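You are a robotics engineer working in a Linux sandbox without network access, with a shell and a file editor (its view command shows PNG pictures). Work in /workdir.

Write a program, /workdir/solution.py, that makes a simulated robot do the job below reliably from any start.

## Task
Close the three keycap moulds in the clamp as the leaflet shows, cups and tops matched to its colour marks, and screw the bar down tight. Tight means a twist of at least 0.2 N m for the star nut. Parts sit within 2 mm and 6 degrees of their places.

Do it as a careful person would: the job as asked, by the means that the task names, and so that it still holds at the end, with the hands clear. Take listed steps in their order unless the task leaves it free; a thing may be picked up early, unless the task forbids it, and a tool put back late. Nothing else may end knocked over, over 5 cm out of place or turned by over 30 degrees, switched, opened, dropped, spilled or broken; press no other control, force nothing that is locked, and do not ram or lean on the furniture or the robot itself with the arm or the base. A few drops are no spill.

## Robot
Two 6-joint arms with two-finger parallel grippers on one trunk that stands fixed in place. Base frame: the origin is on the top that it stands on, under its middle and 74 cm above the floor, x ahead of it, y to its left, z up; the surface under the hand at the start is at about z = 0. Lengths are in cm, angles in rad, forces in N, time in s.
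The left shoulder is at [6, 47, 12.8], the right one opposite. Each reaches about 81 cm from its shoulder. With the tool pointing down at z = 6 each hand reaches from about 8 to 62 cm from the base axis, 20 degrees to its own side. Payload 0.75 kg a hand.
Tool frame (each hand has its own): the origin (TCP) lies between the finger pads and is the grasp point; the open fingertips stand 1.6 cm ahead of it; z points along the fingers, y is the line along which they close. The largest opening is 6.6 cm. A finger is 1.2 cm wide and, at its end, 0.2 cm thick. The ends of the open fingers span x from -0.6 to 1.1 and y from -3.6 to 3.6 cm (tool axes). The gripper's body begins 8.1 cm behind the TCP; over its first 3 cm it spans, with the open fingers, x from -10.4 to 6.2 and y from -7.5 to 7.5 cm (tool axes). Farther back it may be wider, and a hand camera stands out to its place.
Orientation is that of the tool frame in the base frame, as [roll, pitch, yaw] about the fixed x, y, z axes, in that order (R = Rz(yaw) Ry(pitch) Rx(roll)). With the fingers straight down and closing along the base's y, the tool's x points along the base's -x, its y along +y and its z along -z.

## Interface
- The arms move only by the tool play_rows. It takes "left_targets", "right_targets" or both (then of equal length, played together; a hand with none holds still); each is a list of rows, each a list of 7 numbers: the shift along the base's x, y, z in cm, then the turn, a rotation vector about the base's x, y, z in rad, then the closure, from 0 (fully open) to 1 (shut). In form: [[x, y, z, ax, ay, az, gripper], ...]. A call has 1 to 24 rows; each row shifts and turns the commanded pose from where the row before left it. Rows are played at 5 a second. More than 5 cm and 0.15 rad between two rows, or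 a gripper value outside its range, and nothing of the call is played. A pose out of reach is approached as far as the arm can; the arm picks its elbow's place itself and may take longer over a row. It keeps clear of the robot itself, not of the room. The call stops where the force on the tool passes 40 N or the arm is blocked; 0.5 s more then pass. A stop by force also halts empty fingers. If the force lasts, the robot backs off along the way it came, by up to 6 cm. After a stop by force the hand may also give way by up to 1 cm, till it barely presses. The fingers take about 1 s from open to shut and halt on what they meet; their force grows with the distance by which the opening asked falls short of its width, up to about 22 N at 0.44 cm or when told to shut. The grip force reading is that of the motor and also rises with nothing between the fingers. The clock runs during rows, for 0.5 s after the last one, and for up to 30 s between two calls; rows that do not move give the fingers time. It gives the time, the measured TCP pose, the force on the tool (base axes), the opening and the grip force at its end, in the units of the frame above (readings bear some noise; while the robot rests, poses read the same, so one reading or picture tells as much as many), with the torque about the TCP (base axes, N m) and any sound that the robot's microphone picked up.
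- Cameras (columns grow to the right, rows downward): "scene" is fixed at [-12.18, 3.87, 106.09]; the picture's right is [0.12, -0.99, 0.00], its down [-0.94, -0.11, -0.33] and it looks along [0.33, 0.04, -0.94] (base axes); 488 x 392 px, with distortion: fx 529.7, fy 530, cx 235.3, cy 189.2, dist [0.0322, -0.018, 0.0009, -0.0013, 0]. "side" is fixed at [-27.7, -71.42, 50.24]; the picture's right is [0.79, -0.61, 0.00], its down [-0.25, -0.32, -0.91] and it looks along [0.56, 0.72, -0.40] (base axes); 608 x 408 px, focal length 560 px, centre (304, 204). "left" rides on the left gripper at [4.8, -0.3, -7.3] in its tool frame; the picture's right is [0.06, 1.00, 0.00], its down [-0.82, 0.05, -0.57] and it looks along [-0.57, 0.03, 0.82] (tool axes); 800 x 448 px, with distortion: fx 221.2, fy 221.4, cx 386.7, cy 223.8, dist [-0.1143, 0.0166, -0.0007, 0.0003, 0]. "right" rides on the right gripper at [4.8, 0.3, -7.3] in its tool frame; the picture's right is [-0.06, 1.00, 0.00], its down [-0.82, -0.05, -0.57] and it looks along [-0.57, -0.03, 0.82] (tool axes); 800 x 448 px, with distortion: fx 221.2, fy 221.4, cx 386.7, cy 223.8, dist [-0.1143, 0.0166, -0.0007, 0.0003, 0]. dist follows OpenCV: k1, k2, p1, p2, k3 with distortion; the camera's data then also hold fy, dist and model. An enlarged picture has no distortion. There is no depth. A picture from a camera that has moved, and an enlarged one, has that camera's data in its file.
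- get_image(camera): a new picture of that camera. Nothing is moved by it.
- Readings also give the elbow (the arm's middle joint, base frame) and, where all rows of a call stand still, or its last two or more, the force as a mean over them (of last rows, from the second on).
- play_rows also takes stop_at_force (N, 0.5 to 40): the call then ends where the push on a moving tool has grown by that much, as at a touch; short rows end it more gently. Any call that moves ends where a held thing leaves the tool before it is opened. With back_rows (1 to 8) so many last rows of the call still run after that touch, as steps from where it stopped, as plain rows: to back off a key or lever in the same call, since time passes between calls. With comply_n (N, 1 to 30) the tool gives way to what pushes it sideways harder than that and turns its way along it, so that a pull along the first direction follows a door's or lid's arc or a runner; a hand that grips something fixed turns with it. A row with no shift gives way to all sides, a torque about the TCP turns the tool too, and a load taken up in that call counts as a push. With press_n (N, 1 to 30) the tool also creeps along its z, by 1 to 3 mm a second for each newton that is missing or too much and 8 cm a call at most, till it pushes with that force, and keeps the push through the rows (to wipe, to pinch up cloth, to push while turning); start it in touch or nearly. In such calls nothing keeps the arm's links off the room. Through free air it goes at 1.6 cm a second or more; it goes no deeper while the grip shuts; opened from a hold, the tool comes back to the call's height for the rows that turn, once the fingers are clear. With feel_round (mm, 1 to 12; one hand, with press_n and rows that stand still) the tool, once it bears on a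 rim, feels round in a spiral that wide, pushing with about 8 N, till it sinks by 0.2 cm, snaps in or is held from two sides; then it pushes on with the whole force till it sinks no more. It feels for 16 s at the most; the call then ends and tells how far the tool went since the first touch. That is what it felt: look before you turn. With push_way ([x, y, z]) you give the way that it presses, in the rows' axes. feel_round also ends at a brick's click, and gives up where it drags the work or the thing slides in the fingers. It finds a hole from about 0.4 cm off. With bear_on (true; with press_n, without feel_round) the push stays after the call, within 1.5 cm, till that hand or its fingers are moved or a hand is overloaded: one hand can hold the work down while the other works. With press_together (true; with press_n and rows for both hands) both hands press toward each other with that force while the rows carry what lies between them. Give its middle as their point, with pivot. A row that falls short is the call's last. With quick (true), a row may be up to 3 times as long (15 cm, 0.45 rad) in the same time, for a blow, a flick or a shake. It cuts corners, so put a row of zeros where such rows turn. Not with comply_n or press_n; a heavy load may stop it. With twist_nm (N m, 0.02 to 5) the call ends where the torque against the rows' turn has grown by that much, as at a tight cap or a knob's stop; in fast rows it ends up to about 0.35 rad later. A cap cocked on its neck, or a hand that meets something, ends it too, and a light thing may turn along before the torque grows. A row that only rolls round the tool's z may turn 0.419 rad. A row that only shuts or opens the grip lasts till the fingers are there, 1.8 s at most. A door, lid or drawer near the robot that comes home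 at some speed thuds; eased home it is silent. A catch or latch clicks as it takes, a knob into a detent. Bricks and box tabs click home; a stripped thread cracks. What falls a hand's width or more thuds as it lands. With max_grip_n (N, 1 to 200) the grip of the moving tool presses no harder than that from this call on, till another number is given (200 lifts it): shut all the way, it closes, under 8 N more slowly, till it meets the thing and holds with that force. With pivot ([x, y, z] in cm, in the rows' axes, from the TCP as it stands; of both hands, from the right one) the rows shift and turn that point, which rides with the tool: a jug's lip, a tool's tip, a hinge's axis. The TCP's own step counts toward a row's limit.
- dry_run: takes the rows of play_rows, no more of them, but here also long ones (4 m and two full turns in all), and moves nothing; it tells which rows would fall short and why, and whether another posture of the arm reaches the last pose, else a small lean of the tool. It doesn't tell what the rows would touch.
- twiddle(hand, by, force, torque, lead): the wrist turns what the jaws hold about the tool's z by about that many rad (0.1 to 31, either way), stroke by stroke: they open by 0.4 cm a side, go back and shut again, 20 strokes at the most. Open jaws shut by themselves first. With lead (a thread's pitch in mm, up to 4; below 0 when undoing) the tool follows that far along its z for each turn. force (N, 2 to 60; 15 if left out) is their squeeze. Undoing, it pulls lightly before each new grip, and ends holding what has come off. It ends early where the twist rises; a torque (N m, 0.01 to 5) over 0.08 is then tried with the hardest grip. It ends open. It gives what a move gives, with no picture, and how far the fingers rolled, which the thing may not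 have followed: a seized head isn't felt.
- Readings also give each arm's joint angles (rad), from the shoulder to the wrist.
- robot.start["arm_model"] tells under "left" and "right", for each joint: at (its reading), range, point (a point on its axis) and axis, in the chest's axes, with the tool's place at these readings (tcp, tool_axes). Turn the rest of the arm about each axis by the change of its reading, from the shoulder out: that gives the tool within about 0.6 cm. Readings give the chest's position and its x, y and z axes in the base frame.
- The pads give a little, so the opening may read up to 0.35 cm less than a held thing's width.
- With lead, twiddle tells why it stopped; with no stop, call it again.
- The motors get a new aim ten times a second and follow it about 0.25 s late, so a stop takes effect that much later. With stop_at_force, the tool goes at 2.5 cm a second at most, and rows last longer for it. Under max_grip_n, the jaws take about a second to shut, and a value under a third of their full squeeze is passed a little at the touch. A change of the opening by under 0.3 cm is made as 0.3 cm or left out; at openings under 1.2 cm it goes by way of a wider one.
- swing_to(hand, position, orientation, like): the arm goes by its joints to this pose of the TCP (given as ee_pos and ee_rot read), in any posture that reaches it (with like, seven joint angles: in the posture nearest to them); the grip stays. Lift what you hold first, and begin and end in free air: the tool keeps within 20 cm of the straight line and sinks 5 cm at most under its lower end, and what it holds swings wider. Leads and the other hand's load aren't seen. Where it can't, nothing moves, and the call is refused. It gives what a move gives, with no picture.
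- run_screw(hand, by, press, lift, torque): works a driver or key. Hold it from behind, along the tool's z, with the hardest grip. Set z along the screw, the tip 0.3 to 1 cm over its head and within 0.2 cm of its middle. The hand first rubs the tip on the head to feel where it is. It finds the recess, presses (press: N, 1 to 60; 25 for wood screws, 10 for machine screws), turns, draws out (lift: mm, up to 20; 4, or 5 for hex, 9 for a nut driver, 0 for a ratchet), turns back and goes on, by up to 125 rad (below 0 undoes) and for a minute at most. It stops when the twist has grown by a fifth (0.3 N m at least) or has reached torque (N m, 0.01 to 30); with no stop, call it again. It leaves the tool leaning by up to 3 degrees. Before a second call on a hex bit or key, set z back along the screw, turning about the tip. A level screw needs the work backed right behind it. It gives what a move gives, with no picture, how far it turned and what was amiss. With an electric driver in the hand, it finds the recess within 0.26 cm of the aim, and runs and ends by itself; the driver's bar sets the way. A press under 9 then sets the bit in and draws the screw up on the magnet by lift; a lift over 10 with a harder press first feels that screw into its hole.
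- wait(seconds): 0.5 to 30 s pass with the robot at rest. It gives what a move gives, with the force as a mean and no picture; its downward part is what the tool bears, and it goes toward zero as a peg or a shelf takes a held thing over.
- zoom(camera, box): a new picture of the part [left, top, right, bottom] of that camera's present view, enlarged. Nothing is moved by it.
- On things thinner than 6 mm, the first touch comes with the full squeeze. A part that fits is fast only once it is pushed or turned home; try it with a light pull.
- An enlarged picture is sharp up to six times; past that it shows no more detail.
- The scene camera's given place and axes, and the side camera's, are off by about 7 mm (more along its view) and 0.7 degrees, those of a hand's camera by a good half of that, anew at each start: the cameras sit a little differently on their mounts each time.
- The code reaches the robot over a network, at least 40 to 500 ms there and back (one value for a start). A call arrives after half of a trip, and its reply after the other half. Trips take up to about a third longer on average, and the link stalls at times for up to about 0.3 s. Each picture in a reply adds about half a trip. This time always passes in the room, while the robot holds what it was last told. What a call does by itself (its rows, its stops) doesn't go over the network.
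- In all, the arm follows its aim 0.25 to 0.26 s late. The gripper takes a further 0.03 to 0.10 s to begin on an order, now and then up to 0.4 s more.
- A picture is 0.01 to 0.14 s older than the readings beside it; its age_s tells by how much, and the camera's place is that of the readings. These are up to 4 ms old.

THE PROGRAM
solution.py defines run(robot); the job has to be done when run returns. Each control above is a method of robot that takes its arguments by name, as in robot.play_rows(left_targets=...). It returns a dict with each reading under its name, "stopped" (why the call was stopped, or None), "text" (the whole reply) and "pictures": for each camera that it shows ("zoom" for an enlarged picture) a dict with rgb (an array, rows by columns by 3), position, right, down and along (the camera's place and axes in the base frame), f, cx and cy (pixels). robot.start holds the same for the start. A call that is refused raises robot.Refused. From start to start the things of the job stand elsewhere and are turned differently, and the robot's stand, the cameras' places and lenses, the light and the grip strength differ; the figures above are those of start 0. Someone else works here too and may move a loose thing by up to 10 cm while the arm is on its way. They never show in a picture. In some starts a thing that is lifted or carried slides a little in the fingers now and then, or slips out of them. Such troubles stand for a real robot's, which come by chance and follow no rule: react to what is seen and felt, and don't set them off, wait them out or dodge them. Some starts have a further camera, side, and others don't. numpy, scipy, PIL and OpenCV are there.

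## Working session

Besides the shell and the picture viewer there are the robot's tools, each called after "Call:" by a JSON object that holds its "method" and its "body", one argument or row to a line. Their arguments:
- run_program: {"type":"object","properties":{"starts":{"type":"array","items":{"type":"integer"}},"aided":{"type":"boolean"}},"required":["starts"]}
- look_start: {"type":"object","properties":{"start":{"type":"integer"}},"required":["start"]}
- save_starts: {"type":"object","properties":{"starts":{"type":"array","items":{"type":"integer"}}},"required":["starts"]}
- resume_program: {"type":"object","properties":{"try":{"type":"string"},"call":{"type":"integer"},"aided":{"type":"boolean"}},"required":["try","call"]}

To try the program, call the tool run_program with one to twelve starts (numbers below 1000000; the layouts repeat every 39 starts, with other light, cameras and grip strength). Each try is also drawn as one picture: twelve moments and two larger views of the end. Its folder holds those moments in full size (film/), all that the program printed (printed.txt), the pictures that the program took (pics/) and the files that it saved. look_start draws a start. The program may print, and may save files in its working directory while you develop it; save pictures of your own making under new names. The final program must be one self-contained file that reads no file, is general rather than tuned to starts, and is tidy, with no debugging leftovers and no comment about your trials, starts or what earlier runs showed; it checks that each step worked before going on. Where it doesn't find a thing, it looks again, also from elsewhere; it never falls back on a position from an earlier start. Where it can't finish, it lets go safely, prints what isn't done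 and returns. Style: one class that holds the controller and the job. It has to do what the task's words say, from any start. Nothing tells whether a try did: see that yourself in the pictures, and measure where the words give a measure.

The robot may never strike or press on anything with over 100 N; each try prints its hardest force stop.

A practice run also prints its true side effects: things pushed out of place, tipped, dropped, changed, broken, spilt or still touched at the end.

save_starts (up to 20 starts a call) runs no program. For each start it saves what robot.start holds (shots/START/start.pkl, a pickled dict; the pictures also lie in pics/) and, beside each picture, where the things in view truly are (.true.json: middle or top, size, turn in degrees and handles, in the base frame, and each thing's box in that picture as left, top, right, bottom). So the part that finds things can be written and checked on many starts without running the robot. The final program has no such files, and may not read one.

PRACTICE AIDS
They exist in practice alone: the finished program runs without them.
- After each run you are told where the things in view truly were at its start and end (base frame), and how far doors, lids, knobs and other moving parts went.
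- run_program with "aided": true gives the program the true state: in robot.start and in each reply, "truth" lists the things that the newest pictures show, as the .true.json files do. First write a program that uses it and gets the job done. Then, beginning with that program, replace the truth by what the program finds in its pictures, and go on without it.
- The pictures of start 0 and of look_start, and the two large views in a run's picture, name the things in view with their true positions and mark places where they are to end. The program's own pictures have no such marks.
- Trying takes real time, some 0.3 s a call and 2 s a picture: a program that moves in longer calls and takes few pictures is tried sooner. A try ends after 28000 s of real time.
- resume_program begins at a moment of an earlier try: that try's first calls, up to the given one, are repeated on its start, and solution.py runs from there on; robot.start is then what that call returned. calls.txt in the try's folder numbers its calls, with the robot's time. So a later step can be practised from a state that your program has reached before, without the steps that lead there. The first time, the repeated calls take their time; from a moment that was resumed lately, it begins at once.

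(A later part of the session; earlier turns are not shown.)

```bash
cd /workdir; cat src/a_geometry.py src/b_parts.py src/c_pictures.py
```

```text
"""Closes three keycap moulds in their clamp and screws the pressure bar down.

Lengths are in cm, angles in rad. Poses are 4 x 4 matrices. Every part is known by its shape,
which is laid onto the edges in the cameras' pictures.
"""
from functools import lru_cache
from itertools import combinations, permutations, product
from types import SimpleNamespace as Record

import cv2
import numpy as np
from scipy.spatial import ConvexHull
from scipy.spatial.transform import Rotation


# ---------------------------------------------------------------- poses

def pose(position=(0, 0, 0), rotation=None):
    matrix = np.eye(4)
    matrix[:3, 3] = position
    if rotation is not None:
        matrix[:3, :3] = rotation
    return matrix


def turn(vector):
    return Rotation.from_rotvec(vector).as_matrix()


def turn_of(matrix):
    return Rotation.from_matrix(matrix[:3, :3]).as_rotvec()


def upright(x=0.0, y=0.0, z=0.0, yaw=0.0):
    cos, sin = np.cos(yaw), np.sin(yaw)
    return np.array([[cos, -sin, 0, x], [sin, cos, 0, y], [0, 0, 1, z], [0, 0, 0, 1]])


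def inverse(matrix):
    back = matrix[:3, :3].T
    return pose(-back @ matrix[:3, 3], back)


def carry(matrix, points):
    return np.asarray(points, float) @ matrix[:3, :3].T + matrix[:3, 3]


def yaw_of(matrix):
    return np.arctan2(matrix[1, 0] - matrix[0, 1], matrix[0, 0] + matrix[1, 1])


def tilt_of(matrix):
    return np.arccos(np.clip(matrix[2, 2], -1, 1))


def wrap(angle, period=2 * np.pi):
    return (angle + period / 2) % period - period / 2


def length(vector):
    return float(np.linalg.norm(vector))


def unit(vectors):
    return vectors / np.maximum(np.linalg.norm(vectors, axis=-1, keepdims=True), 1e-9)


def difference(goal, now):
    """The shift and the turn that lead from one pose to another."""
    return np.r_[goal[:3, 3] - now[:3, 3], turn_of(goal @ inverse(now))]


def advanced(matrix, step):
    return pose(matrix[:3, 3] + step[:3], turn(step[3:6]) @ matrix[:3, :3])


def swivelled(matrix, x, angle):
    """The pose, turned about the upright through a point on its own x axis."""
    return matrix @ upright(x=x, yaw=angle) @ upright(x=-x)


def raised(matrix, height):
    return upright(z=height) @ matrix


# ---------------------------------------------------------------- convex solids, as rows of planes

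def hull(corners):
    return np.unique(ConvexHull(corners).equations.round(4), axis=0)


def block(x, y, z):
    return hull(list(product(x, y, z)))


def placed(solids, matrix, grown=0.0):
    back = inverse(matrix)
    return [planes @ back - [0, 0, 0, grown] for planes in solids]


def distance_to(planes, points):
    return (points @ planes[:, :3].T + planes[:, 3]).max(axis=1)


def hidden_by(planes, eye, points):
    """Which of the points the solid hides from the eye."""
    start = planes[:, :3] @ eye + planes[:, 3]
    fall = start - (points @ planes[:, :3].T + planes[:, 3])
    share = start / np.where(abs(fall) < 1e-9, 1e-9, fall)
    enters = np.where(fall >= 0, share, 0).max(axis=1, initial=0)
    leaves = np.where(fall < 0, share, 1).min(axis=1, initial=1)
    return enters < leaves


# ---------------------------------------------------------------- shapes

def loft(levels, at=(0.0, 0.0), corner=0.0, lobes=None, cut=False):
    """A solid (or a cut) through levels of (z, half x, half y); with lobes it is round or a star."""
    return Record(levels=np.array(levels, float), at=np.array(at, float), corner=corner, lobes=lobes, cut=cut)


def outline(piece, level):
    z, half_x, half_y = level
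    if piece.lobes is not None:
        angle = np.linspace(0, 2 * np.pi, 72 if piece.lobes else 20, endpoint=False)
        radius = half_x + piece.lobes * np.cos(6 * angle)
        flat = np.c_[radius * np.cos(angle), radius * np.sin(angle)]
    else:
        quarter = np.array([[half_x, half_y - piece.corner], [half_x - piece.corner, half_y]])
        half = np.vstack([quarter, quarter[::-1] * [-1, 1]])
        flat = np.vstack([half, -half])[::1 if piece.corner else 2]
    return np.c_[flat + piece.at, np.full(len(flat), z)]


def along(start, end, spacing):
    """Points on a straight edge, kept off its ends, each with the edge's direction."""
    start, end = np.array(start, float), np.array(end, float)
    count = int(length(end - start) / spacing)
    share = (np.arange(count)[:, None] + 1) / (count + 1)
    return np.hstack([start + share * (end - start), np.tile(unit(end - start), (count, 1))])


def shape(pieces, spacing, marks=()):
    """The edges and the outer solids of a thing that is made of lofts, with the edges of marks on it."""
    edges, solids = list(marks), []
    for piece in pieces:
        rings = [outline(piece, level) for level in piece.levels]
        for ring in rings:
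            if piece.lobes is None:
                edges += [along(ring[i - 1], ring[i], spacing) for i in range(len(ring))]
            else:
                edges.append(np.hstack([ring, unit(np.roll(ring, -1, axis=0) - np.roll(ring, 1, axis=0))]))
        if piece.lobes is None:
            edges += [along(a, b, spacing) for lower, upper in zip(rings, rings[1:]) for a, b in zip(lower, upper)]
        if len(rings) > 1 and not piece.cut:
            solids.append(hull(np.vstack(rings)[::6 if piece.lobes else 1]))
    return Record(pieces=[p for p in pieces if len(p.levels) > 1], edges=np.vstack(edges), solids=solids, scale=np.ones(3))


def squeezed(form, scale):
    """The shape of a soft thing that is pressed to these shares of its size."""
    return Record(pieces=form.pieces, edges=np.hstack([form.edges[:, :3] * scale, unit(form.edges[:, 3:] * scale)]),
                  solids=[planes / [*scale, 1] for planes in form.solids], scale=np.array(scale))


def inside(form, points):
    solid = np.zeros(len(points), bool)
    for piece in form.pieces:
        skin = 0.012 if piece.cut else -0.012
        z = piece.levels[:, 0]
        near = np.flatnonzero((points[:, 2] > z[0] - skin) & (points[:, 2] < z[-1] + skin))
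        x, y = (points[near, :2] - piece.at).T
        half_x = np.interp(points[near, 2], z, piece.levels[:, 1]) + skin
        if piece.lobes is None:
            half_y = np.interp(points[near, 2], z, piece.levels[:, 2]) + skin
            x, y = abs(x), abs(y)
            hit = (x < half_x) & (y < half_y) & (x + y < half_x + half_y - piece.corner)
        else:
            hit = np.hypot(x, y) < half_x + piece.lobes * np.cos(6 * np.arctan2(y, x))
        solid[near[hit]] = not piece.cut
    return solid


RAY = np.r_[np.arange(0.03, 0.4, 0.05), np.arange(0.4, 3.2, 0.14), np.arange(3.2, 9.0, 0.3)]


def edges_from(form, eye):
    """A shape's edge points, with the flanks that its round posts show to an eye (both in the shape's frame)."""
    edges = [form.edges]
    for piece in form.pieces:
        if piece.lobes == 0 and not piece.cut:
            towards = unit(eye[:2] - piece.at)
            (foot, radius, _), (head, _, _) = piece.levels[:2]
            for side in (radius, -radius):
                flank = (piece.at + side * np.array([-towards[1], towards[0]])) * form.scale[:2]
                edges.append(along((*flank, foot), (*flank, head), 0.1))
    return np.vstack(edges)


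def hides(form, eye, points):
    """Which of its own points a shape hides from an eye."""
    rays = points[:, None] + RAY[:, None] * unit(eye - points)[:, None]
    return inside(form, rays.reshape(-1, 3) / form.scale).reshape(len(points), len(RAY)).any(axis=1)


# ---------------------------------------------------------------- the parts and the hand

POCKETS = (-6.0, 0.0, 6.0)
STUDS = (-10.2, 10.2)


def squares(*levels):
    return [(z, half, half) for z, half in levels]


def cross_mark(reach, half, z):
    corners = [(reach, -half), (reach, half), (half, half), (half, reach)]
    return [along(*carry(upright(z=z, yaw=quarter * np.pi / 2), [(*a, 0), (*b, 0)]), 0.035)
            for quarter in range(4) for a, b in zip(corners, corners[1:])]


def clamp_pieces():
    pieces = [loft([(0.15, 11.5, 3.5), (1.37, 11.5, 3.5)])]
    for x in POCKETS:
        pieces += [loft([(0.79, 1.865, 2.46), (1.37, 1.865, 2.46)], (x, 0), cut=True), loft([(0.79, 1.3, 1.9)], (x, 0)),
                   loft([(1.37, 1.6, 0.3)], (x, 3)), loft([(1.37, 1.6, 0.3)], (x, -3))]
    return pieces + [loft(squares((1.37, 0.3), (6.75, 0.3), (7.0, 0.18)), (x, 0), lobes=0) for x in STUDS]


SHAPES = {
    'clamp': shape(clamp_pieces(), 0.25),
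    'cup': shape([loft([(0.12, 1.8, 2.4), (2.15, 1.8, 2.4), (2.2, 1.75, 2.35)], corner=0.1),
                  loft(squares((1.89, 1.24), (2.2, 1.24)), corner=0.1, cut=True),
                  loft(squares((0.8, 0.747), (1.89, 0.94)), corner=0.1, cut=True)]
                 + [loft(squares((2.2, 0.3), (2.5, 0.3), (2.8, 0.176)), (0, y), lobes=0) for y in (1.84, -1.84)], 0.15),
    'core': shape([loft(squares((0, 0.6), (0.78, 0.74)), corner=0.08),
                   loft(squares((0.78, 1.2), (1.0, 1.2)), corner=0.07),
                   loft(squares((1.0, 0.65), (2.15, 0.65), (2.3, 0.52)), corner=0.07)],
                  0.12, cross_mark(0.19, 0.057, 2.305)),
    'top': shape([loft([(0, 1.8, 2.4), (1.6, 1.8, 2.4)]), loft(squares((0, 0.72), (1.6, 0.71)), cut=True)]
                 + [loft(squares((0, 0.337), (1.6, 0.337)), (0, y), lobes=0, cut=True) for y in (1.84, -1.84)], 0.15),
    'bar': shape([loft([(0, 11.28, 1.47), (0.98, 11.28, 1.47)])]
                 + [loft(squares((0, 0.39), (0.98, 0.39)), (x, 0), lobes=0, cut=True) for x in STUDS], 0.25),
    'nut': shape([loft(squares((0.03, 1.3), (1.22, 1.3), (1.3, 1.25)), lobes=0.111),
                  loft(squares((0, 0.335), (1.3, 0.335)), lobes=0, cut=True)], 0.15),
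}
STUD_ENDS = shape([loft([(4.6, 0.3, 0.3), *stud.levels[1:]], stud.at, lobes=0) for stud in clamp_pieces()[-2:]], 0.25)
STUD_ENDS.edges = STUD_ENDS.edges[STUD_ENDS.edges[:, 2] > 5]


def sort_of(name, **facts):
    edges = SHAPES[name].edges
    return Record(name=name, form=SHAPES[name], radius=np.hypot(edges[:, 0], edges[:, 1]).max(),
                  height=edges[:, 2].max(), **facts)


# period: the turn after which it looks the same; face: the height of its main face; patch: a spot that shows its
# colour; tips: how high the fingertips take it; widths: across its y and its x; seat: its height on what bears it;
# entry: how far above the seat it first meets that.
SORTS = {each.name: each for each in (
    sort_of('clamp', period=np.pi, face=1.37, patch=(3.0, 1.0, 1.37), seat=0.0),
    sort_of('cup', period=np.pi, face=2.2, patch=(1.5, 1.8, 2.2), tips=1.0, widths=(4.8, 3.6), seat=0.8, entry=0.58),
    sort_of('core', period=np.pi / 2, face=1.0, patch=(0.37, 0.37, 2.3), tips=1.25, widths=(1.3,), seat=1.2, entry=1.0),
    sort_of('top', period=np.pi, face=1.6, patch=(1.3, 1.4, 1.6), tips=0.4, widths=(4.8, 3.6), seat=2.2, entry=1.21),
    sort_of('bar', period=np.pi, face=0.98, patch=(5.0, 0.7, 1.0), tips=0.25, widths=(3.0,), seat=4.6, entry=2.4),
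    sort_of('nut', period=np.pi / 3, face=1.3, patch=(0.6, 0.6, 1.3), tips=0.4, widths=(2.8,), seat=6.1, entry=0.9))}


@lru_cache(maxsize=None)
def stack_of(parts):
    """The shape of the clamp together with the parts on it, each given by its sort's name, its x and its height."""
    *pieces, one_stud, other_stud = clamp_pieces()
    for name, x, z in parts:
        for piece in SHAPES[name].pieces[:1 if name == 'cup' else None]:
            pieces.append(loft(piece.levels[[0, -1]] + (z, 0, 0), piece.at + (x, 0), piece.corner, piece.lobes, piece.cut))
    return shape(pieces + [one_stud, other_stud], 0.25)


def on_leaflet(across, up):
    """A point on the face of the leaflet, which leans back from the middle of its foot."""
    return across, 0.454 * up, 0.891 * up


LEAFLET = shape([], 0, [along(on_leaflet(-21, up), on_leaflet(21, up), 0.8) for up in (0, 13.8)]
                + [along(on_leaflet(x, 0), on_leaflet(x, 14), 0.5) for x in (-21, -10.1, 0, 10.1, 21)])

WIDEST = 6.6
TIP = 1.6
PAD_MIDDLE = 0.34
OFF_AXIS = {'nut': 0.0, 'bar': -4.5}  # a nut turns about the tool's axis; a hole of the bar lies under the camera


def finger_corner(gap, side, height, near, outer):
    """A corner of a finger's cross-section, so high above its tip; near is the camera's side."""
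    x = 0.843 + 0.191 * height if near else -0.157 - 0.351 * height
    y = 0.18 + 0.452 * height if outer else 0.098 * height
    return x, side * (gap / 2 + y), TIP - height


def finger_outline(gap):
    edges = []
    for side in (1, -1):
        for a, b in (((0, 0, 0), (0, 1, 0)), ((0, 1, 0), (0, 1, 1)), ((0, 0, 0), (3.5, 0, 0)), ((0, 1, 1), (3.5, 1, 1))):
            edges.append(along(finger_corner(gap, side, *a), finger_corner(gap, side, *b), 0.06 if b[0] == 0 else 0.15))
    return shape([], 0, edges)


@lru_cache(maxsize=64)
def finger_solids(gap):
    solids = []
    for side in (1, -1):
        corners = [finger_corner(gap, side, *key) for key in product((0, 6.5), (0, 1), (0, 1))]
        solids.append(hull(corners + [(x, y, -8.1) for x, y, _ in corners[4:]]))
    return solids


HAND_BOXES = (((-2.5, 2.5), (-7.5, 7.5), (-11.5, -8.1)), ((2, 7), (-2.6, 2.6), (-12, -6.6)),
              ((-13, -2), (-3, 3), (-17, -9)), ((-4.5, 4.5), (-4.5, 4.5), (-24, -11)))
HAND_BODY = [block(*box) for box in HAND_BOXES]
HAND_CORNERS = np.array([corner for box in HAND_BOXES for corner in product(*box)])


def grip_on(sort, quarter=0, lean=0.0):
    """How the tool stands on a part: turned by quarters and leaning about the line along which it closes."""
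    off_axis = OFF_AXIS.get(sort.name, PAD_MIDDLE)
    tool = (upright(z=sort.tips + 0.4 * abs(np.sin(lean)), yaw=quarter * np.pi / 2)
            @ pose(rotation=turn((0, np.pi + lean, 0))) @ pose((-off_axis, 0, -TIP)))
    width = sort.widths[quarter % len(sort.widths)]
    return Record(tool=tool, width=width, opening=min(width + 1.5, WIDEST), lean=lean, quarter=quarter)


# ---------------------------------------------------------------- the arm

WRIST = 20.0
LINKS = (30.6, 30.0)
ROLL_LIMIT = 2.85


def joint_effects(model, angles):
    """How each joint shifts and turns the tool, per rad, at these readings."""
    frame, pivots, axes = np.eye(4), [], []
    for point, axis, change in zip(np.array(model['point']), np.array(model['axis']), np.subtract(angles, model['at'])):
        if axis.any():
            pivots.append(carry(frame, point))
            axes.append(frame[:3, :3] @ axis)
            rotation = turn(axis * change)
            frame = frame @ pose(point - rotation @ point, rotation)
    return np.vstack([np.cross(axes, carry(frame, model['tcp']) - pivots).T, np.transpose(axes)])


def heading(shoulder, point):
    return np.arctan2(point[1] - shoulder[1], point[0] - shoulder[0])


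def stretch(shoulder, tool):
    return length(carry(tool, (0, 0, -WRIST)) - shoulder)


DOWN = pose(rotation=np.diag([-1.0, 1.0, -1.0]))


def roll(shoulder, tool):
    """How far the hand is rolled out of the plane of its arm."""
    return wrap(yaw_of(tool @ DOWN) - heading(shoulder, carry(tool, (0, 0, -WRIST))))


def forearm(shoulder, tool):
    """The pose whose x leads from the wrist to the elbow."""
    wrist = carry(tool, (0, 0, -WRIST))
    span = min(length(wrist - shoulder), sum(LINKS) - 0.1)
    bend = np.arccos(np.clip((span ** 2 + LINKS[1] ** 2 - LINKS[0] ** 2) / (2 * span * LINKS[1]), -1, 1))
    slope = bend + np.arcsin(np.clip((shoulder[2] - wrist[2]) / span, -1, 1))
    return upright(*wrist, heading(wrist, shoulder)) @ pose(rotation=turn((0, -slope, 0)))


FOREARM = [block((-3, LINKS[1]), (-4, 4), (-4, 4))]


def sweep_between(shoulder, start, end, step=3.0, swing=0.13):
    """Poses on the straight way between two, rolling the way round that the wrist allows."""
    rolls = roll(shoulder, start), roll(shoulder, end)
    leans = [turn_of(upright(yaw=-yaw_of(each @ DOWN)) @ each @ DOWN) for each in (start, end)]
    headings = [heading(shoulder, carry(each, (0, 0, -WRIST))) for each in (start, end)]
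    yaw = rolls[1] - rolls[0] + wrap(headings[1] - headings[0])
    count = int(max(length(end[:3, 3] - start[:3, 3]) / step, (abs(yaw) + length(leans[1] - leans[0])) / swing)) + 1
    poses = []
    for share in np.arange(1, count + 1) / count:
        tilted = pose(rotation=turn(leans[0] + share * (leans[1] - leans[0]))) @ DOWN
        position = start[:3, 3] + share * (end[:3, 3] - start[:3, 3])
        poses.append(upright(*position, yaw_of(start @ DOWN) + share * yaw) @ tilted)
    return poses


def post(centre, radius, heights):
    angles = np.arange(0, 2 * np.pi, 1.5 / radius)
    return [(centre[0] + radius * np.cos(a), centre[1] + radius * np.sin(a), z) for a in angles for z in heights]


# ---------------------------------------------------------------- laying shapes onto pictures

def camera_of(picture):
    axes = np.array([picture['right'], picture['down'], picture['along']]).T
    return pose(picture['position'], Rotation.from_matrix(axes).as_matrix())


def view_of(picture):
    """A picture without distortion, with its camera's pose and the solids that stand in the way."""
    rgb = np.asarray(picture['rgb'], np.float32)
    return Record(rgb=rgb, tone=np.log(cv2.GaussianBlur(rgb, (0, 0), 0.8) + 20), f=picture['f'],
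                  centre=np.array([picture['cx'], picture['cy']]) - 0.5, camera=camera_of(picture), solids=[])


def project(view, points):
    local = carry(inverse(view.camera), points)
    depth = np.maximum(local[..., 2:], 0.05)
    return view.f * local[..., :2] / depth + view.centre, depth[..., 0]


def in_sight(view, points):
    pixels, depth = project(view, points)
    keep = (depth > 1) & (pixels > 3).all(axis=1) & (pixels < np.array(view.rgb.shape[1::-1]) - 4).all(axis=1)
    for planes in view.solids:
        keep[keep] = ~hidden_by(planes, view.camera[:3, 3], points[keep])
    return keep


def edges_in(view, form, place):
    """The shape's visible edge points in a view: in the shape's frame, their pixels and normals."""
    eye = carry(inverse(place), view.camera[:3, 3])
    edges = edges_from(form, eye)
    edges = edges[in_sight(view, carry(place, edges[:, :3]))]
    edges = edges[~hides(form, eye, edges[:, :3])]
    pixels, depth = project(view, carry(place, edges[:, :3]))
    way = project(view, carry(place, edges[:, :3] + 0.01 * edges[:, 3:]))[0] - pixels
    keep = np.linalg.norm(way, axis=1) * depth / view.f > 0.003
    return edges[keep, :3], pixels[keep], unit(way[keep])[:, ::-1] * [1, -1]


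def steps_across(view, pixels, normals, reach):
    """Where the colour steps along each normal: the offsets (px) and the strengths (0 where none)."""
    offsets = np.arange(-reach - 1, reach + 2)
    line = pixels[:, None] + offsets[:, None] * normals[:, None]
    profile = 0
    for side in (-2, 0, 2):
        at = (line + side * normals[:, None, ::-1] * [1, -1]).astype(np.float32)
        profile = profile + cv2.remap(view.tone, at, None, cv2.INTER_LINEAR, borderMode=cv2.BORDER_REPLICATE) / 3
    slope = np.linalg.norm(profile[:, 2:] - profile[:, :-2], axis=2)
    before, here, after = slope[:, :-2], slope[:, 1:-1], slope[:, 2:]
    peak = (here >= before) & (here > after)
    shift = 0.5 * (before - after) / np.minimum(before - 2 * here + after, -1e-6)
    return offsets[2:-2] + np.where(peak, shift, 0), np.where(peak, here ** 2 / (here ** 2 + 0.05 ** 2), 0)


def pick_steps(offsets, strengths, expected, width):
    score = strengths * np.exp(-0.5 * ((offsets - expected[:, None]) / width) ** 2)
    rows, best = np.arange(len(score)), score.argmax(axis=1)
    return offsets[rows, best], strengths[rows, best], score[rows, best]


def fit(views, form, place, slack, trust):
    """Moves the shape, from up to slack cm off, onto the pictures' edges. trust: the spread of the given pose."""
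    axes = np.kron(np.eye(2), place[:3, :3])
    start, prior = place, axes @ np.diag(1 / np.square(trust)) @ axes.T
    normal, quality, count = prior, 0.0, 0
    for stage in (1.0, 0.6, 0.35, 0.2, 0.0, 0.0):
        found = []
        for view in views:
            points, pixels, normals = edges_in(view, form, place)
            if len(points) > 3:
                scale = view.f / np.median(project(view, carry(place, points))[1])
                width = max(stage * slack * scale, 1.3)
                found.append((view, points, pixels, normals, width,
                              *steps_across(view, pixels, normals, int(2 * width) + 3)))
        if not found:
            return Record(place=start, quality=0.0, count=0, spread=np.array(trust))
        for _ in range(4):
            normal, pull, scores = prior.copy(), prior @ difference(start, place), []
            for view, points, pixels, normals, width, offsets, strengths in found:
                world = carry(place, points)
                now, depth = project(view, world)
                expected = ((now - pixels) * normals).sum(axis=1)
                offset, strength, score = pick_steps(offsets, strengths, expected, width)
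                miss = offset - expected
                weight = strength / (1 + (miss / (0.6 * width)) ** 2) ** 2 / (2.0 * width) ** 2
                tip = -((now - view.centre) * normals).sum(axis=1)
                slope = np.c_[view.f * normals, tip] / depth[:, None] @ view.camera[:3, :3].T
                rows = np.hstack([slope, np.cross(world - place[:3, 3], slope)])
                normal += rows.T @ (rows * weight[:, None])
                pull += rows.T @ (weight * miss)
                scores.append(score)
            place = advanced(place, np.linalg.solve(normal, pull))
            quality, count = np.concatenate(scores).mean(), sum(map(len, scores))
    return Record(place=place, quality=quality, count=count, spread=np.sqrt(np.diag(np.linalg.inv(normal))))


def edge_maps(tone, shrink):
    """How well the picture, made smaller, shows an edge in each of twelve directions."""
    small = cv2.resize(tone, None, fx=shrink, fy=shrink, interpolation=cv2.INTER_AREA)
    small = cv2.GaussianBlur(small, (0, 0), 0.7)
    dx, dy = (cv2.Sobel(small, cv2.CV_32F, i, 1 - i) / 4 for i in (1, 0))
    xx, xy, yy = (dx * dx).sum(axis=2), (dx * dy).sum(axis=2), (dy * dy).sum(axis=2)
    total = xx + yy + 0.06 ** 2
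    maps = []
    for angle in np.arange(12) * np.pi / 12:
        agree = ((xx - yy) * np.cos(2 * angle) + 2 * xy * np.sin(2 * angle)) / total
        agree = np.maximum(agree, 0) ** 2 * (0.6 + 0.4 * total / (total + 0.25 ** 2))
        maps.append(cv2.GaussianBlur(agree.astype(np.float32), (0, 0), 0.8))
    return maps


def sweep(view, form, places, reach, detail=12.0, keep=3, least=20):
    """Tries each of the poses, shifted at its height by up to reach cm; gives the best few."""
    trials = [(place, *edges_in(view, form, place)) for place in places]
    trials = [(place, carry(place, points.mean(axis=0)), pixels, normals)
              for place, points, pixels, normals in trials if len(points) >= least]
    if not trials:
        return []
    scale = view.f / project(view, trials[0][1])[1]
    shrink = min(1.0, detail / scale)
    span = int(reach * scale * shrink) + 1
    pixels = np.vstack([trial[2] for trial in trials])
    low = np.maximum(pixels.min(axis=0) - (span + 4) / shrink, 0).astype(int)
    high = (pixels.max(axis=0) + (span + 4) / shrink).astype(int)
    maps = [np.pad(each, span) for each in edge_maps(view.tone[low[1]:high[1], low[0]:high[0]], shrink)]
    limit = np.array(maps[0].shape[::-1]) - 2 * span - 1
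    results, eye = [], view.camera[:3, 3]
    for place, middle, pixels, normals in trials:
        cells = np.clip(np.rint((pixels - low + 0.5) * shrink - 0.5), 0, limit).astype(int)
        bins = np.rint(np.arctan2(normals[:, 1], normals[:, 0]) * 12 / np.pi).astype(int) % 12
        marks = np.unique(np.c_[cells, bins], axis=0)
        total = sum(maps[k][v:v + 2 * span + 1, u:u + 2 * span + 1] for u, v, k in marks) / len(marks)
        v, u = np.unravel_index(total.argmax(), total.shape)
        ray = middle - eye + view.camera[:3, :2] @ (np.array([u, v]) - span) / shrink * project(view, middle)[1] / view.f
        results.append((total[v, u], pose(eye + ray * (middle - eye)[2] / ray[2] - middle) @ place))
    results.sort(key=lambda result: -result[0])
    return [place for _, place in results[:keep]]


def slid(view, form, place, reach):
    """The pose, moved along its own x to where the picture shows its edges best."""
    points, _, normals = edges_in(view, form, place)

    def support(shift):
        pixels = project(view, carry(place, points + (shift, 0, 0)))[0]
        return pick_steps(*steps_across(view, pixels, normals, 3), np.zeros(len(points)), 1.3)[2].sum()

    return place @ pose((max(np.arange(-reach, reach, 0.04), key=support), 0, 0)) if len(points) else place


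def best_of(fits):
    return max(fits, key=lambda each: each.quality)


def search(view, form, places, reach, trust, keep=3):
    """The best fit of the shape within reach of any of the poses, of which the first is the likeliest."""
    starts = sweep(view, form, places, reach, keep=keep)
    if reach > 1:
        starts = sweep(view, form, [raised(start, height) for start in starts for height in (0, -0.5, 0.5)], 1, keep=keep)
    found = best_of(fit([view], form, place, 0.2, trust) for place in [places[0], *starts])
    if found.count and form.edges[:, 0].max() > 10:
        found = best_of([found, fit([view], form, slid(view, form, found.place, reach + 0.6), 0.1, trust)])
    return found
```

```bash
cd /workdir; cat src/d_finding.py src/e_control.py
```

```text
# ---------------------------------------------------------------- finding things on the table

def stitched(pictures):
    """One picture out of enlarged ones from the same place."""
    f = np.median([picture['f'] for picture in pictures])
    corners = np.vstack([(np.array([[0, 0], p['rgb'].shape[1::-1]]) - [p['cx'], p['cy']]) * f / p['f'] for p in pictures])
    origin, size = corners.min(axis=0), np.ptp(corners, axis=0).astype(int)
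    total, weights = 0, 1e-15
    for picture in pictures:
        scale = f / picture['f']
        shift = -origin - (np.array([picture['cx'], picture['cy']]) - 0.5) * scale - 0.5
        height, width = picture['rgb'].shape[:2]
        weight = np.outer(np.bartlett(height + 2)[1:-1], np.bartlett(width + 2)[1:-1])[..., None] ** 2
        layer = np.dstack([picture['rgb'] * weight, weight]).astype(np.float32)
        layer = cv2.warpAffine(layer, np.c_[scale * np.eye(2), shift], tuple(map(int, size)))
        total, weights = total + layer[..., :3], weights + layer[..., 3:]
    return dict(pictures[0], rgb=total / weights, f=f, cx=-origin[0], cy=-origin[1])


def spots_of(view, sort, area, number):
    """The likeliest upright poses of a sort of thing in an area (x from, x to, y from, y to) of the table."""
    detail = 3.0 if sort.radius > 5 else 6.0
    span = int(sort.radius * detail) + 2
    x, y = (np.arange(2 * int(low * detail) - 2 * span, 2 * int(high * detail) + 2 * span) / (2 * detail)
            for low, high in (area[:2], area[2:]))
    grid = np.dstack([*np.meshgrid(x, y), np.full((len(y), len(x)), sort.face)])
    pixels = project(view, grid)[0].astype(np.float32)
    maps = edge_maps(cv2.remap(view.tone, pixels, None, cv2.INTER_LINEAR, borderMode=cv2.BORDER_REPLICATE), 0.5)
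    edges = sort.form.edges[(abs(sort.form.edges[:, 2] - sort.face) < 0.01) & (abs(sort.form.edges[:, 5]) < 0.1)]
    height, width = np.array(maps[0].shape) - 2 * span
    best, yaws = np.zeros((2, height, width), np.float32)
    for yaw in np.arange(0, sort.period, 1.5 / (sort.radius * detail)):
        cells = np.rint(carry(upright(yaw=yaw), edges[:, :3])[:, :2] * detail).astype(int) + span
        bins = np.rint((np.arctan2(edges[:, 4], edges[:, 3]) + yaw) * 12 / np.pi + 6).astype(int) % 12
        marks = np.unique(np.c_[cells, bins], axis=0)
        total = sum(maps[k][v:v + height, u:u + width] for u, v, k in marks) / len(marks)
        yaws[total > best] = yaw
        best = np.maximum(best, total)
    places = []
    for _ in range(number):
        v, u = np.unravel_index(best.argmax(), best.shape)
        places.append(upright(x[2 * (u + span)] + 0.25 / detail, y[2 * (v + span)] + 0.25 / detail, 0, yaws[v, u]))
        cv2.circle(best, (int(u), int(v)), int(2.2 * detail), 0, -1)
    return places


def colour_at(view, points):
    """The brightness and the two tints, all as logarithms, of the view at these points."""
    pixels = project(view, points)[0].astype(np.float32)
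    tones = cv2.remap(view.tone, pixels[None], None, cv2.INTER_LINEAR, borderMode=cv2.BORDER_REPLICATE)[0]
    red, green, blue = np.median(tones, axis=0)
    return np.array([(red + green + blue) / 3, red - green, blue - green])


def colour_of(view, sort, place):
    x, y, z = sort.patch
    return colour_at(view, carry(place, list(product((x, -x), (y, -y), [z]))))


def turned_copies(sort, place, span):
    """The pose, turned about its own upright by up to span either way."""
    step = 0.25 / sort.radius
    count = int(min(span, sort.period / 2) / step + 0.5)
    return [place @ upright(yaw=step * k) for k in sorted(range(-count, count + 1), key=abs)]


def found_in(view, sort, form, area):
    """The fits of a sort of thing in an area of the table, the best first."""
    fits = []
    for spot in spots_of(view, sort, area, {'core': 36, 'clamp': 3, 'bar': 6}.get(sort.name, 14)):
        places = turned_copies(sort, spot, 1.0 if sort.name == 'core' else 0.0)
        fits.append(search(view, form, places, 1.0, (1, 1, 0.5, 0.025, 0.025, 0.2), keep=2))
    return sorted((each for each in fits if each.quality > 0.68), key=lambda each: -each.quality)


def leaflet_in(view):
    """The leaflet that stands behind the work, facing the robot."""
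    places = [upright(x, y, 0, yaw) for x in (42, 34, 50) for y in range(-24, 49, 12)
              for yaw in np.radians(np.arange(-114, -65, 3))]
    starts = sweep(view, LEAFLET, places, 7, detail=2.0, keep=5, least=120)
    fits = [fit([view], LEAFLET, place, 0.8, (2, 2, 0.5, 0.02, 0.02, 0.1)) for place in starts]
    return best_of(fits).place if fits and best_of(fits).quality > 0.5 else None


# ---------------------------------------------------------------- the controller and the job

FRICTION = np.array([0.0042, 0.0125, 0.0046, 0.0012, 0.002, 0.005])
WRIST_FRICTION = 0.1
TIGHT = 0.2
NUT_DOWN = 5.73
TROUBLES = (LookupError, RuntimeError)
TABLE = (0, 56, -52, 52)
LEANS = (0, 0.2, -0.2, 0.35, -0.35, 0.5, -0.5, 0.7, -0.7, -0.85)
PEEKS = {'bar': ((0, 3, 0), (0, -3, 0), (0, 5, -5)), 'nut': ((-2.3, 0, 0), (0, 0, -4))}

# How far a pose is trusted before a picture is taken: its spread along and about the thing's own axes.
LEVEL = (1.0, 1.0, 0.5, 0.03, 0.03, 0.2)
NEAR = (0.4, 0.4, 0.3, 0.012, 0.012, 0.03)
KNOWN = (0.15, 0.15, 0.15, 0.007, 0.007, 0.007)
LOOSE = (0.5, 0.5, 0.5, 0.1, 0.1, 0.1)
IN_PLACE = (0.1, 0.1, 0.02, 0.003, 0.003, 0.03)
ON_STUD = (0.3, 0.3, 0.3, 0.02, 0.02, 0.5)
BAR_IN_HAND = (0.3, 0.1, 0.2, 0.005, 0.05, 0.02)


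class MouldCloser:
    def __init__(self, robot):
        self.robot = robot
        self.reading = robot.start
        self.arms = [self.arm_from(robot.start, 'left'), self.arm_from(robot.start, 'right')]
        self.scene = robot.start['pictures']['scene']
        self.scene_shift = np.zeros(3)
        self.leaflet = None
        self.clamp = self.thing('clamp')
        self.cups = [self.thing('cup', self.clamp, x) for x in POCKETS]
        self.cores = [self.thing('core', cup) for cup in self.cups]
        self.tops = [self.thing('top', cup) for cup in self.cups]
        self.bar = self.thing('bar', self.clamp)
        self.nuts = [self.thing('nut', self.clamp, x) for x in STUDS]
        self.parts = [*self.cups, *self.cores, *self.tops, self.bar, *self.nuts]

    @staticmethod
    def thing(name, bearer=None, x=0.0):
        return Record(sort=SORTS[name], bearer=bearer, x=x, place=None, tint=np.zeros(2),
                      lost=True, seated=False, home=False, tight=False)

    def arm_from(self, start, name):
        model, picture = start['arm_model'][name], start['pictures'][name]
        arm = Record(name=name, model=model, lens=picture, error=np.zeros(6), rest=np.zeros(6), lag=np.zeros(6),
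                     shoulder=np.add(start['chest position'], model['point'][1]), axis=DOWN[:3, 2],
                     closure=0.0, free=np.inf, load=None, hold=None, plan=None, missed=[])
        arm.given_mount = arm.mount = inverse(self.read(arm)) @ camera_of(picture)
        return arm

    # ------------------------------------------------------------ moving

    def read(self, arm):
        angles = self.reading[f'{arm.name}_ee_rot']
        return pose(self.reading[f'{arm.name}_ee_pos'], Rotation.from_euler('xyz', angles).as_matrix())

    def gap(self, arm):
        return self.reading[f'{arm.name}_finger_gap']

    def push_on(self, arm):
        return self.reading[f'{arm.name}_wrist_force'][2]

    def borne(self, arm):
        """Whether something pushes the hand up, clearly more than on its last way down through the air."""
        return self.push_on(arm) > arm.free + 7

    def arm_axes(self, arm):
        return np.kron(np.eye(2), turn((0, 0, heading(arm.shoulder, self.read(arm)[:3, 3]))))

    def tool(self, arm, read=None):
        """Where the tool truly is: the reading, with the error that the hand's camera has shown."""
        return advanced(self.read(arm) if read is None else read, self.arm_axes(arm) @ arm.error)

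    def effects(self, arm):
        return joint_effects(arm.model, self.reading[f'{arm.name}_joint angles'])

    def play(self, arm, steps, **options):
        """Plays the steps of one hand. Tells why it was stopped, if it was."""
        rows = []
        for step in steps:
            wanted = arm.rest + step
            row = np.r_[wanted[:3].round(2), wanted[3:].round(3)]
            arm.rest, arm.axis = wanted - row, turn(row[3:]) @ arm.axis
            rows.append([*map(float, row), arm.closure])
        for first in range(0, len(rows), 24):
            self.reading = self.robot.play_rows(**{f'{arm.name}_targets': rows[first:first + 24]}, **options)
            if self.reading['stopped']:
                self.note('stopped', self.reading['stopped'], self.gap(arm), self.force(arm))
                arm.lag = np.zeros(6)
                break
        if arm.load and not self.holds(arm):
            raise RuntimeError(f'the {arm.load.sort.name} is not in the {arm.name} hand')
        return self.reading['stopped']

    def command_anew(self, arm):
        """Gives the hand its pose outright, a little higher, so that the axis of its command is known."""
        here = self.read(arm)
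        position = here[:3, 3] + (*0.5 * unit(arm.shoulder[:2] - here[:2, 3]), 1.5)
        self.reading = self.robot.swing_to(hand=arm.name, position=position.tolist(),
                                           orientation=Rotation.from_matrix(here[:3, :3]).as_euler('xyz').tolist(),
                                           like=list(self.reading[f'{arm.name}_joint angles']))
        arm.axis, arm.rest, arm.lag = here[:3, 2], np.zeros(6), np.zeros(6)

    def nudge(self, arm, error, pace=1.5):
        """Moves the tool by a short step, and each joint that takes part through its friction first."""
        effects, before = self.effects(arm), self.read(arm)
        change = np.linalg.solve(effects, error)
        driven, edge = abs(change) > 0.0006, np.sign(change) * FRICTION
        slack = effects @ np.where(driven, edge - arm.lag, 0)
        count = int(max(length(error[:3]) / pace, length(error[3:]) / 0.08)) + 1
        stopped = self.play(arm, [error / count + slack * (row == 0) for row in range(count)] + [np.zeros(6)])
        if not stopped:
            arm.lag += np.linalg.solve(effects, error + slack - difference(self.read(arm), before))
            arm.lag += driven * min(0.4 + 0.4 * length(error[:3]), 1) * (edge - arm.lag)
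        return stopped

    def relax(self, arm):
        """Takes the strain out of the joints, so that the hand stays where it is when it lets go."""
        self.play(arm, [-self.effects(arm) @ arm.lag, np.zeros(6)])
        arm.lag = np.zeros(6)

    def steer(self, arm, goal, side=0.1, height=0.15, angle=0.012, tries=6):
        """Brings the tool to a pose nearby. Tells whether it got within the given distances."""
        for attempt in range(tries + 1):
            error = difference(goal, self.tool(arm))
            good = length(error[:2]) < side, abs(error[2]) < height, length(error[3:]) < angle
            if all(good) or attempt == tries or self.borne(arm):
                return all(good)
            if good[1]:
                error[2] = 0
            if good[2]:
                effects = self.effects(arm)[:, :3]
                error = effects @ np.linalg.solve(effects[:3], error[:3])
            if self.nudge(arm, error):
                return False

    def set_gap(self, arm, gap, **options):
        arm.closure = float(np.clip(1 - gap / WIDEST, 0, 1))
        self.play(arm, [np.zeros(6)] * 2, **options)

    def follow(self, arm, poses):
        arm.free = np.inf
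        steps = [difference(b, a) for a, b in zip([self.tool(arm)] + poses, poses)]
        stopped = self.play(arm, steps)
        to_joints = np.linalg.pinv(self.effects(arm))
        for step in [] if stopped else steps:
            arm.lag = np.clip(arm.lag + to_joints @ step, -FRICTION, FRICTION)
        return stopped

    # ------------------------------------------------------------ keeping clear

    def obstacles(self, without=()):
        """Points on all that the hands must not meet."""
        points = [post((0, 0), 5.2, (1, 3)), post((0, 0), 3.5, range(5, 40, 2))]
        for arm in self.arms:
            points += [post(arm.shoulder, radius, range(1, 17, 3)) for radius in (7, 10.5)]
        if self.leaflet is not None:
            face = [on_leaflet(x, up) for x in np.arange(21, -46, -1.5) for up in np.arange(0, 30.1, 1.5)]
            back = [(21, 19.3 - y * 0.43, z) for x, y, z in face if x == 21]
            points.append(carry(self.leaflet, face + back))
        for thing in self.lying(without):
            points.append(carry(thing.place, thing.sort.form.edges[::2, :3]))
            if thing is self.clamp:
                points.append(carry(thing.place, [(x, 0, z) for x in STUDS for z in np.arange(1.2, 7, 0.4)]))
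        return np.vstack(points)

    def lying(self, without=()):
        left_out = [*without, *(arm.load for arm in self.arms)]
        return [thing for thing in [self.clamp, *self.parts]
                if not thing.lost and not any(thing is other for other in left_out)]

    @staticmethod
    def room(arm, tool, solids, points):
        """The least distances from the points: of the given solids (tool frame), and of the hand's body and forearm."""
        local = carry(inverse(tool), points)
        near = local[np.linalg.norm(local, axis=1) < 27]
        upper = carry(inverse(forearm(arm.shoulder, tool)), points[points[:, 2] > 17])
        bulk = [distance_to(planes, near).min(initial=9) for planes in HAND_BODY]
        return (min(distance_to(planes, near).min(initial=9) for planes in solids),
                min(*bulk, distance_to(FOREARM[0], upper).min(initial=9), carry(tool, HAND_CORNERS)[:, 2].min()))

    def carried(self, arm):
        solids = finger_solids(self.gap(arm))
        return solids + placed(self.held_form(arm).solids, arm.hold) if arm.load else solids

    def route(self, arm, goal):
        """The poses of the best way to the goal: up, across, if need be by way of the open table, and down."""
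        start, points, solids = self.tool(arm), self.obstacles(), self.carried(arm)
        middle = (start[:3, 3] + goal[:3, 3]) / 2
        detours = [[], [(19, np.clip(middle[1], -28, 28))], [(28, np.clip(middle[1], -35, 35))]]
        options = []
        for height, detour in product((0, 8, 11, 14, 20, 28), detours):
            ends = [raised(each, max(0, height - each[2, 3])) for each in (start, goal)]
            stops = [pose((x, y, max(end[2, 3] for end in ends)), end[:3, :3]) for x, y in detour for end in ends]
            legs = [start, ends[0], *stops, ends[1], goal]
            poses = [each for a, b in zip(legs, legs[1:]) if length(difference(b, a)) > 1e-3
                     for each in sweep_between(arm.shoulder, a, b)]
            options.append((len(poses) * 0.02 + height * 0.03 * bool(arm.load), poses))
        best = Record(cost=np.inf, poses=[goal])
        for cost, poses in sorted(options, key=lambda option: option[0]):
            worst = 0.0
            for each in poses[:-1]:
                if cost + worst >= best.cost:
                    break
                rising = length(each[:2, 3] - start[:2, 3]) < 0.01
                room = min(*self.room(arm, each, solids, points), np.inf if rising else each[2, 3] - 4)
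                worst = max(worst, 2 * (2.5 - room), 5 * (stretch(arm.shoulder, each) - 59),
                            16 - length(each[:2, 3] - arm.shoulder[:2]))
            if cost + worst < best.cost:
                best = Record(cost=cost + worst, poses=poses)
        return best.poses

    def travel(self, arm, goal):
        stopped = self.follow(arm, self.route(arm, goal))
        if stopped:
            raise RuntimeError(f'the {arm.name} hand was stopped on its way: {stopped}')
        self.steer(arm, goal, 0.4, 0.4, 0.03, tries=2)

    @staticmethod
    def parking(arm):
        return upright(22, arm.shoulder[1] * 1.19, 25) @ DOWN

    def park(self, arm):
        if length(difference(self.parking(arm), self.tool(arm))[:3]) > 4:
            self.travel(arm, self.parking(arm))

    def make_way(self, arm):
        self.park(self.arms[arm is self.arms[0]])

    def rise(self, arm, height):
        self.nudge(arm, np.r_[0, 0, height, 0, 0, 0])
        arm.free = np.inf

    # ------------------------------------------------------------ looking

    def look(self, arm, points=None):
        """An enlarged picture of the hand's camera that shows these points, or all that it sees."""
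        lens = arm.lens
        size = np.array(lens['rgb'].shape[1::-1], float)
        low, high = np.zeros(2), size
        if points is not None:
            local = carry(inverse(self.tool(arm) @ arm.mount), points)
            ray = local[:, :2] / np.maximum(local[:, 2:], 0.45 * np.linalg.norm(local, axis=1, keepdims=True))
            square = (ray ** 2).sum(axis=1, keepdims=True)
            pixels = lens['f'] * ray * (1 + lens['dist'][0] * square + lens['dist'][1] * square ** 2)
            pixels = np.clip(pixels + [lens['cx'], lens['cy']], 0, size)
            half = size * np.clip((np.ptp(pixels, axis=0) / size).max(), 1 / 5, 1) / 2
            middle = np.clip((pixels.min(axis=0) + pixels.max(axis=0)) / 2, half, size - half)
            low, high = middle - half, middle + half
        view = view_of(self.robot.zoom(camera=arm.name, box=[*map(float, low), *map(float, high)])['pictures']['zoom'])
        view.read = view.camera @ inverse(arm.given_mount)
        view.camera = self.tool(arm, view.read) @ arm.mount
        return view

    def screen(self, arm, view, thing, within=()):
        """Tells the view what may hide the thing: the fingers, what they hold and the other things."""
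        tool = self.tool(arm, view.read)
        view.camera = tool @ arm.mount
        view.solids = placed(finger_solids(self.gap(arm)), tool, 0.08)
        if arm.load and arm.load is not thing:
            view.solids += placed(self.held_form(arm).solids, tool @ arm.hold, 0.08)
        for other in self.lying([thing, thing.bearer, self.clamp, *within]):
            if length(other.place[:3, 3] - tool[:3, 3]) < 18 + other.sort.radius:
                view.solids += placed(other.sort.form.solids, other.place, 0.04)
        if thing.bearer is not None and thing is not arm.load:
            for bearer in (thing.bearer, self.clamp):
                view.solids += placed(bearer.sort.form.solids, bearer.place, -0.05)
        return view

    @staticmethod
    def surroundings(thing, margin, place=None):
        """The corners of a box round a thing."""
        edges = thing.sort.form.edges[:, :3]
        corners = list(product(*zip(edges.min(axis=0) - [margin, margin, 0], edges.max(axis=0) + [margin, margin, 0])))
        return carry(thing.place if place is None else place, corners)

    def calibrate(self, arm):
        """Finds where the hand's camera truly sits, from how it sees the fingers; if need be against other ground."""
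        for angle in (0, 1.2, -2.4, -0.8):
            self.spin(arm, angle, 0.4)
            self.play(arm, [np.zeros(6)] * 2)
            view = view_of(self.robot.zoom(camera=arm.name, box=[250, 130, 550, 298])['pictures']['zoom'])
            view.camera = arm.given_mount = inverse(self.read(arm)) @ view.camera
            offsets = product(sorted(np.arange(-1.6, 1.7, 0.2), key=abs), (0, -0.7, 0.7), (0, -0.7, 0.7))
            places = [pose(view.camera[:3, :3] @ (x, y, z)) for z, x, y in offsets]
            fingers = search(view, finger_outline(self.gap(arm)), places, 0.45, (0.6, 0.6, 0.6, 0.007, 0.007, 0.007))
            self.note('calibrated', fingers.quality)
            if fingers.quality > 0.7:
                arm.mount = inverse(fingers.place) @ arm.given_mount
                return
        raise LookupError(f'the {arm.name} camera does not show the fingers')
```

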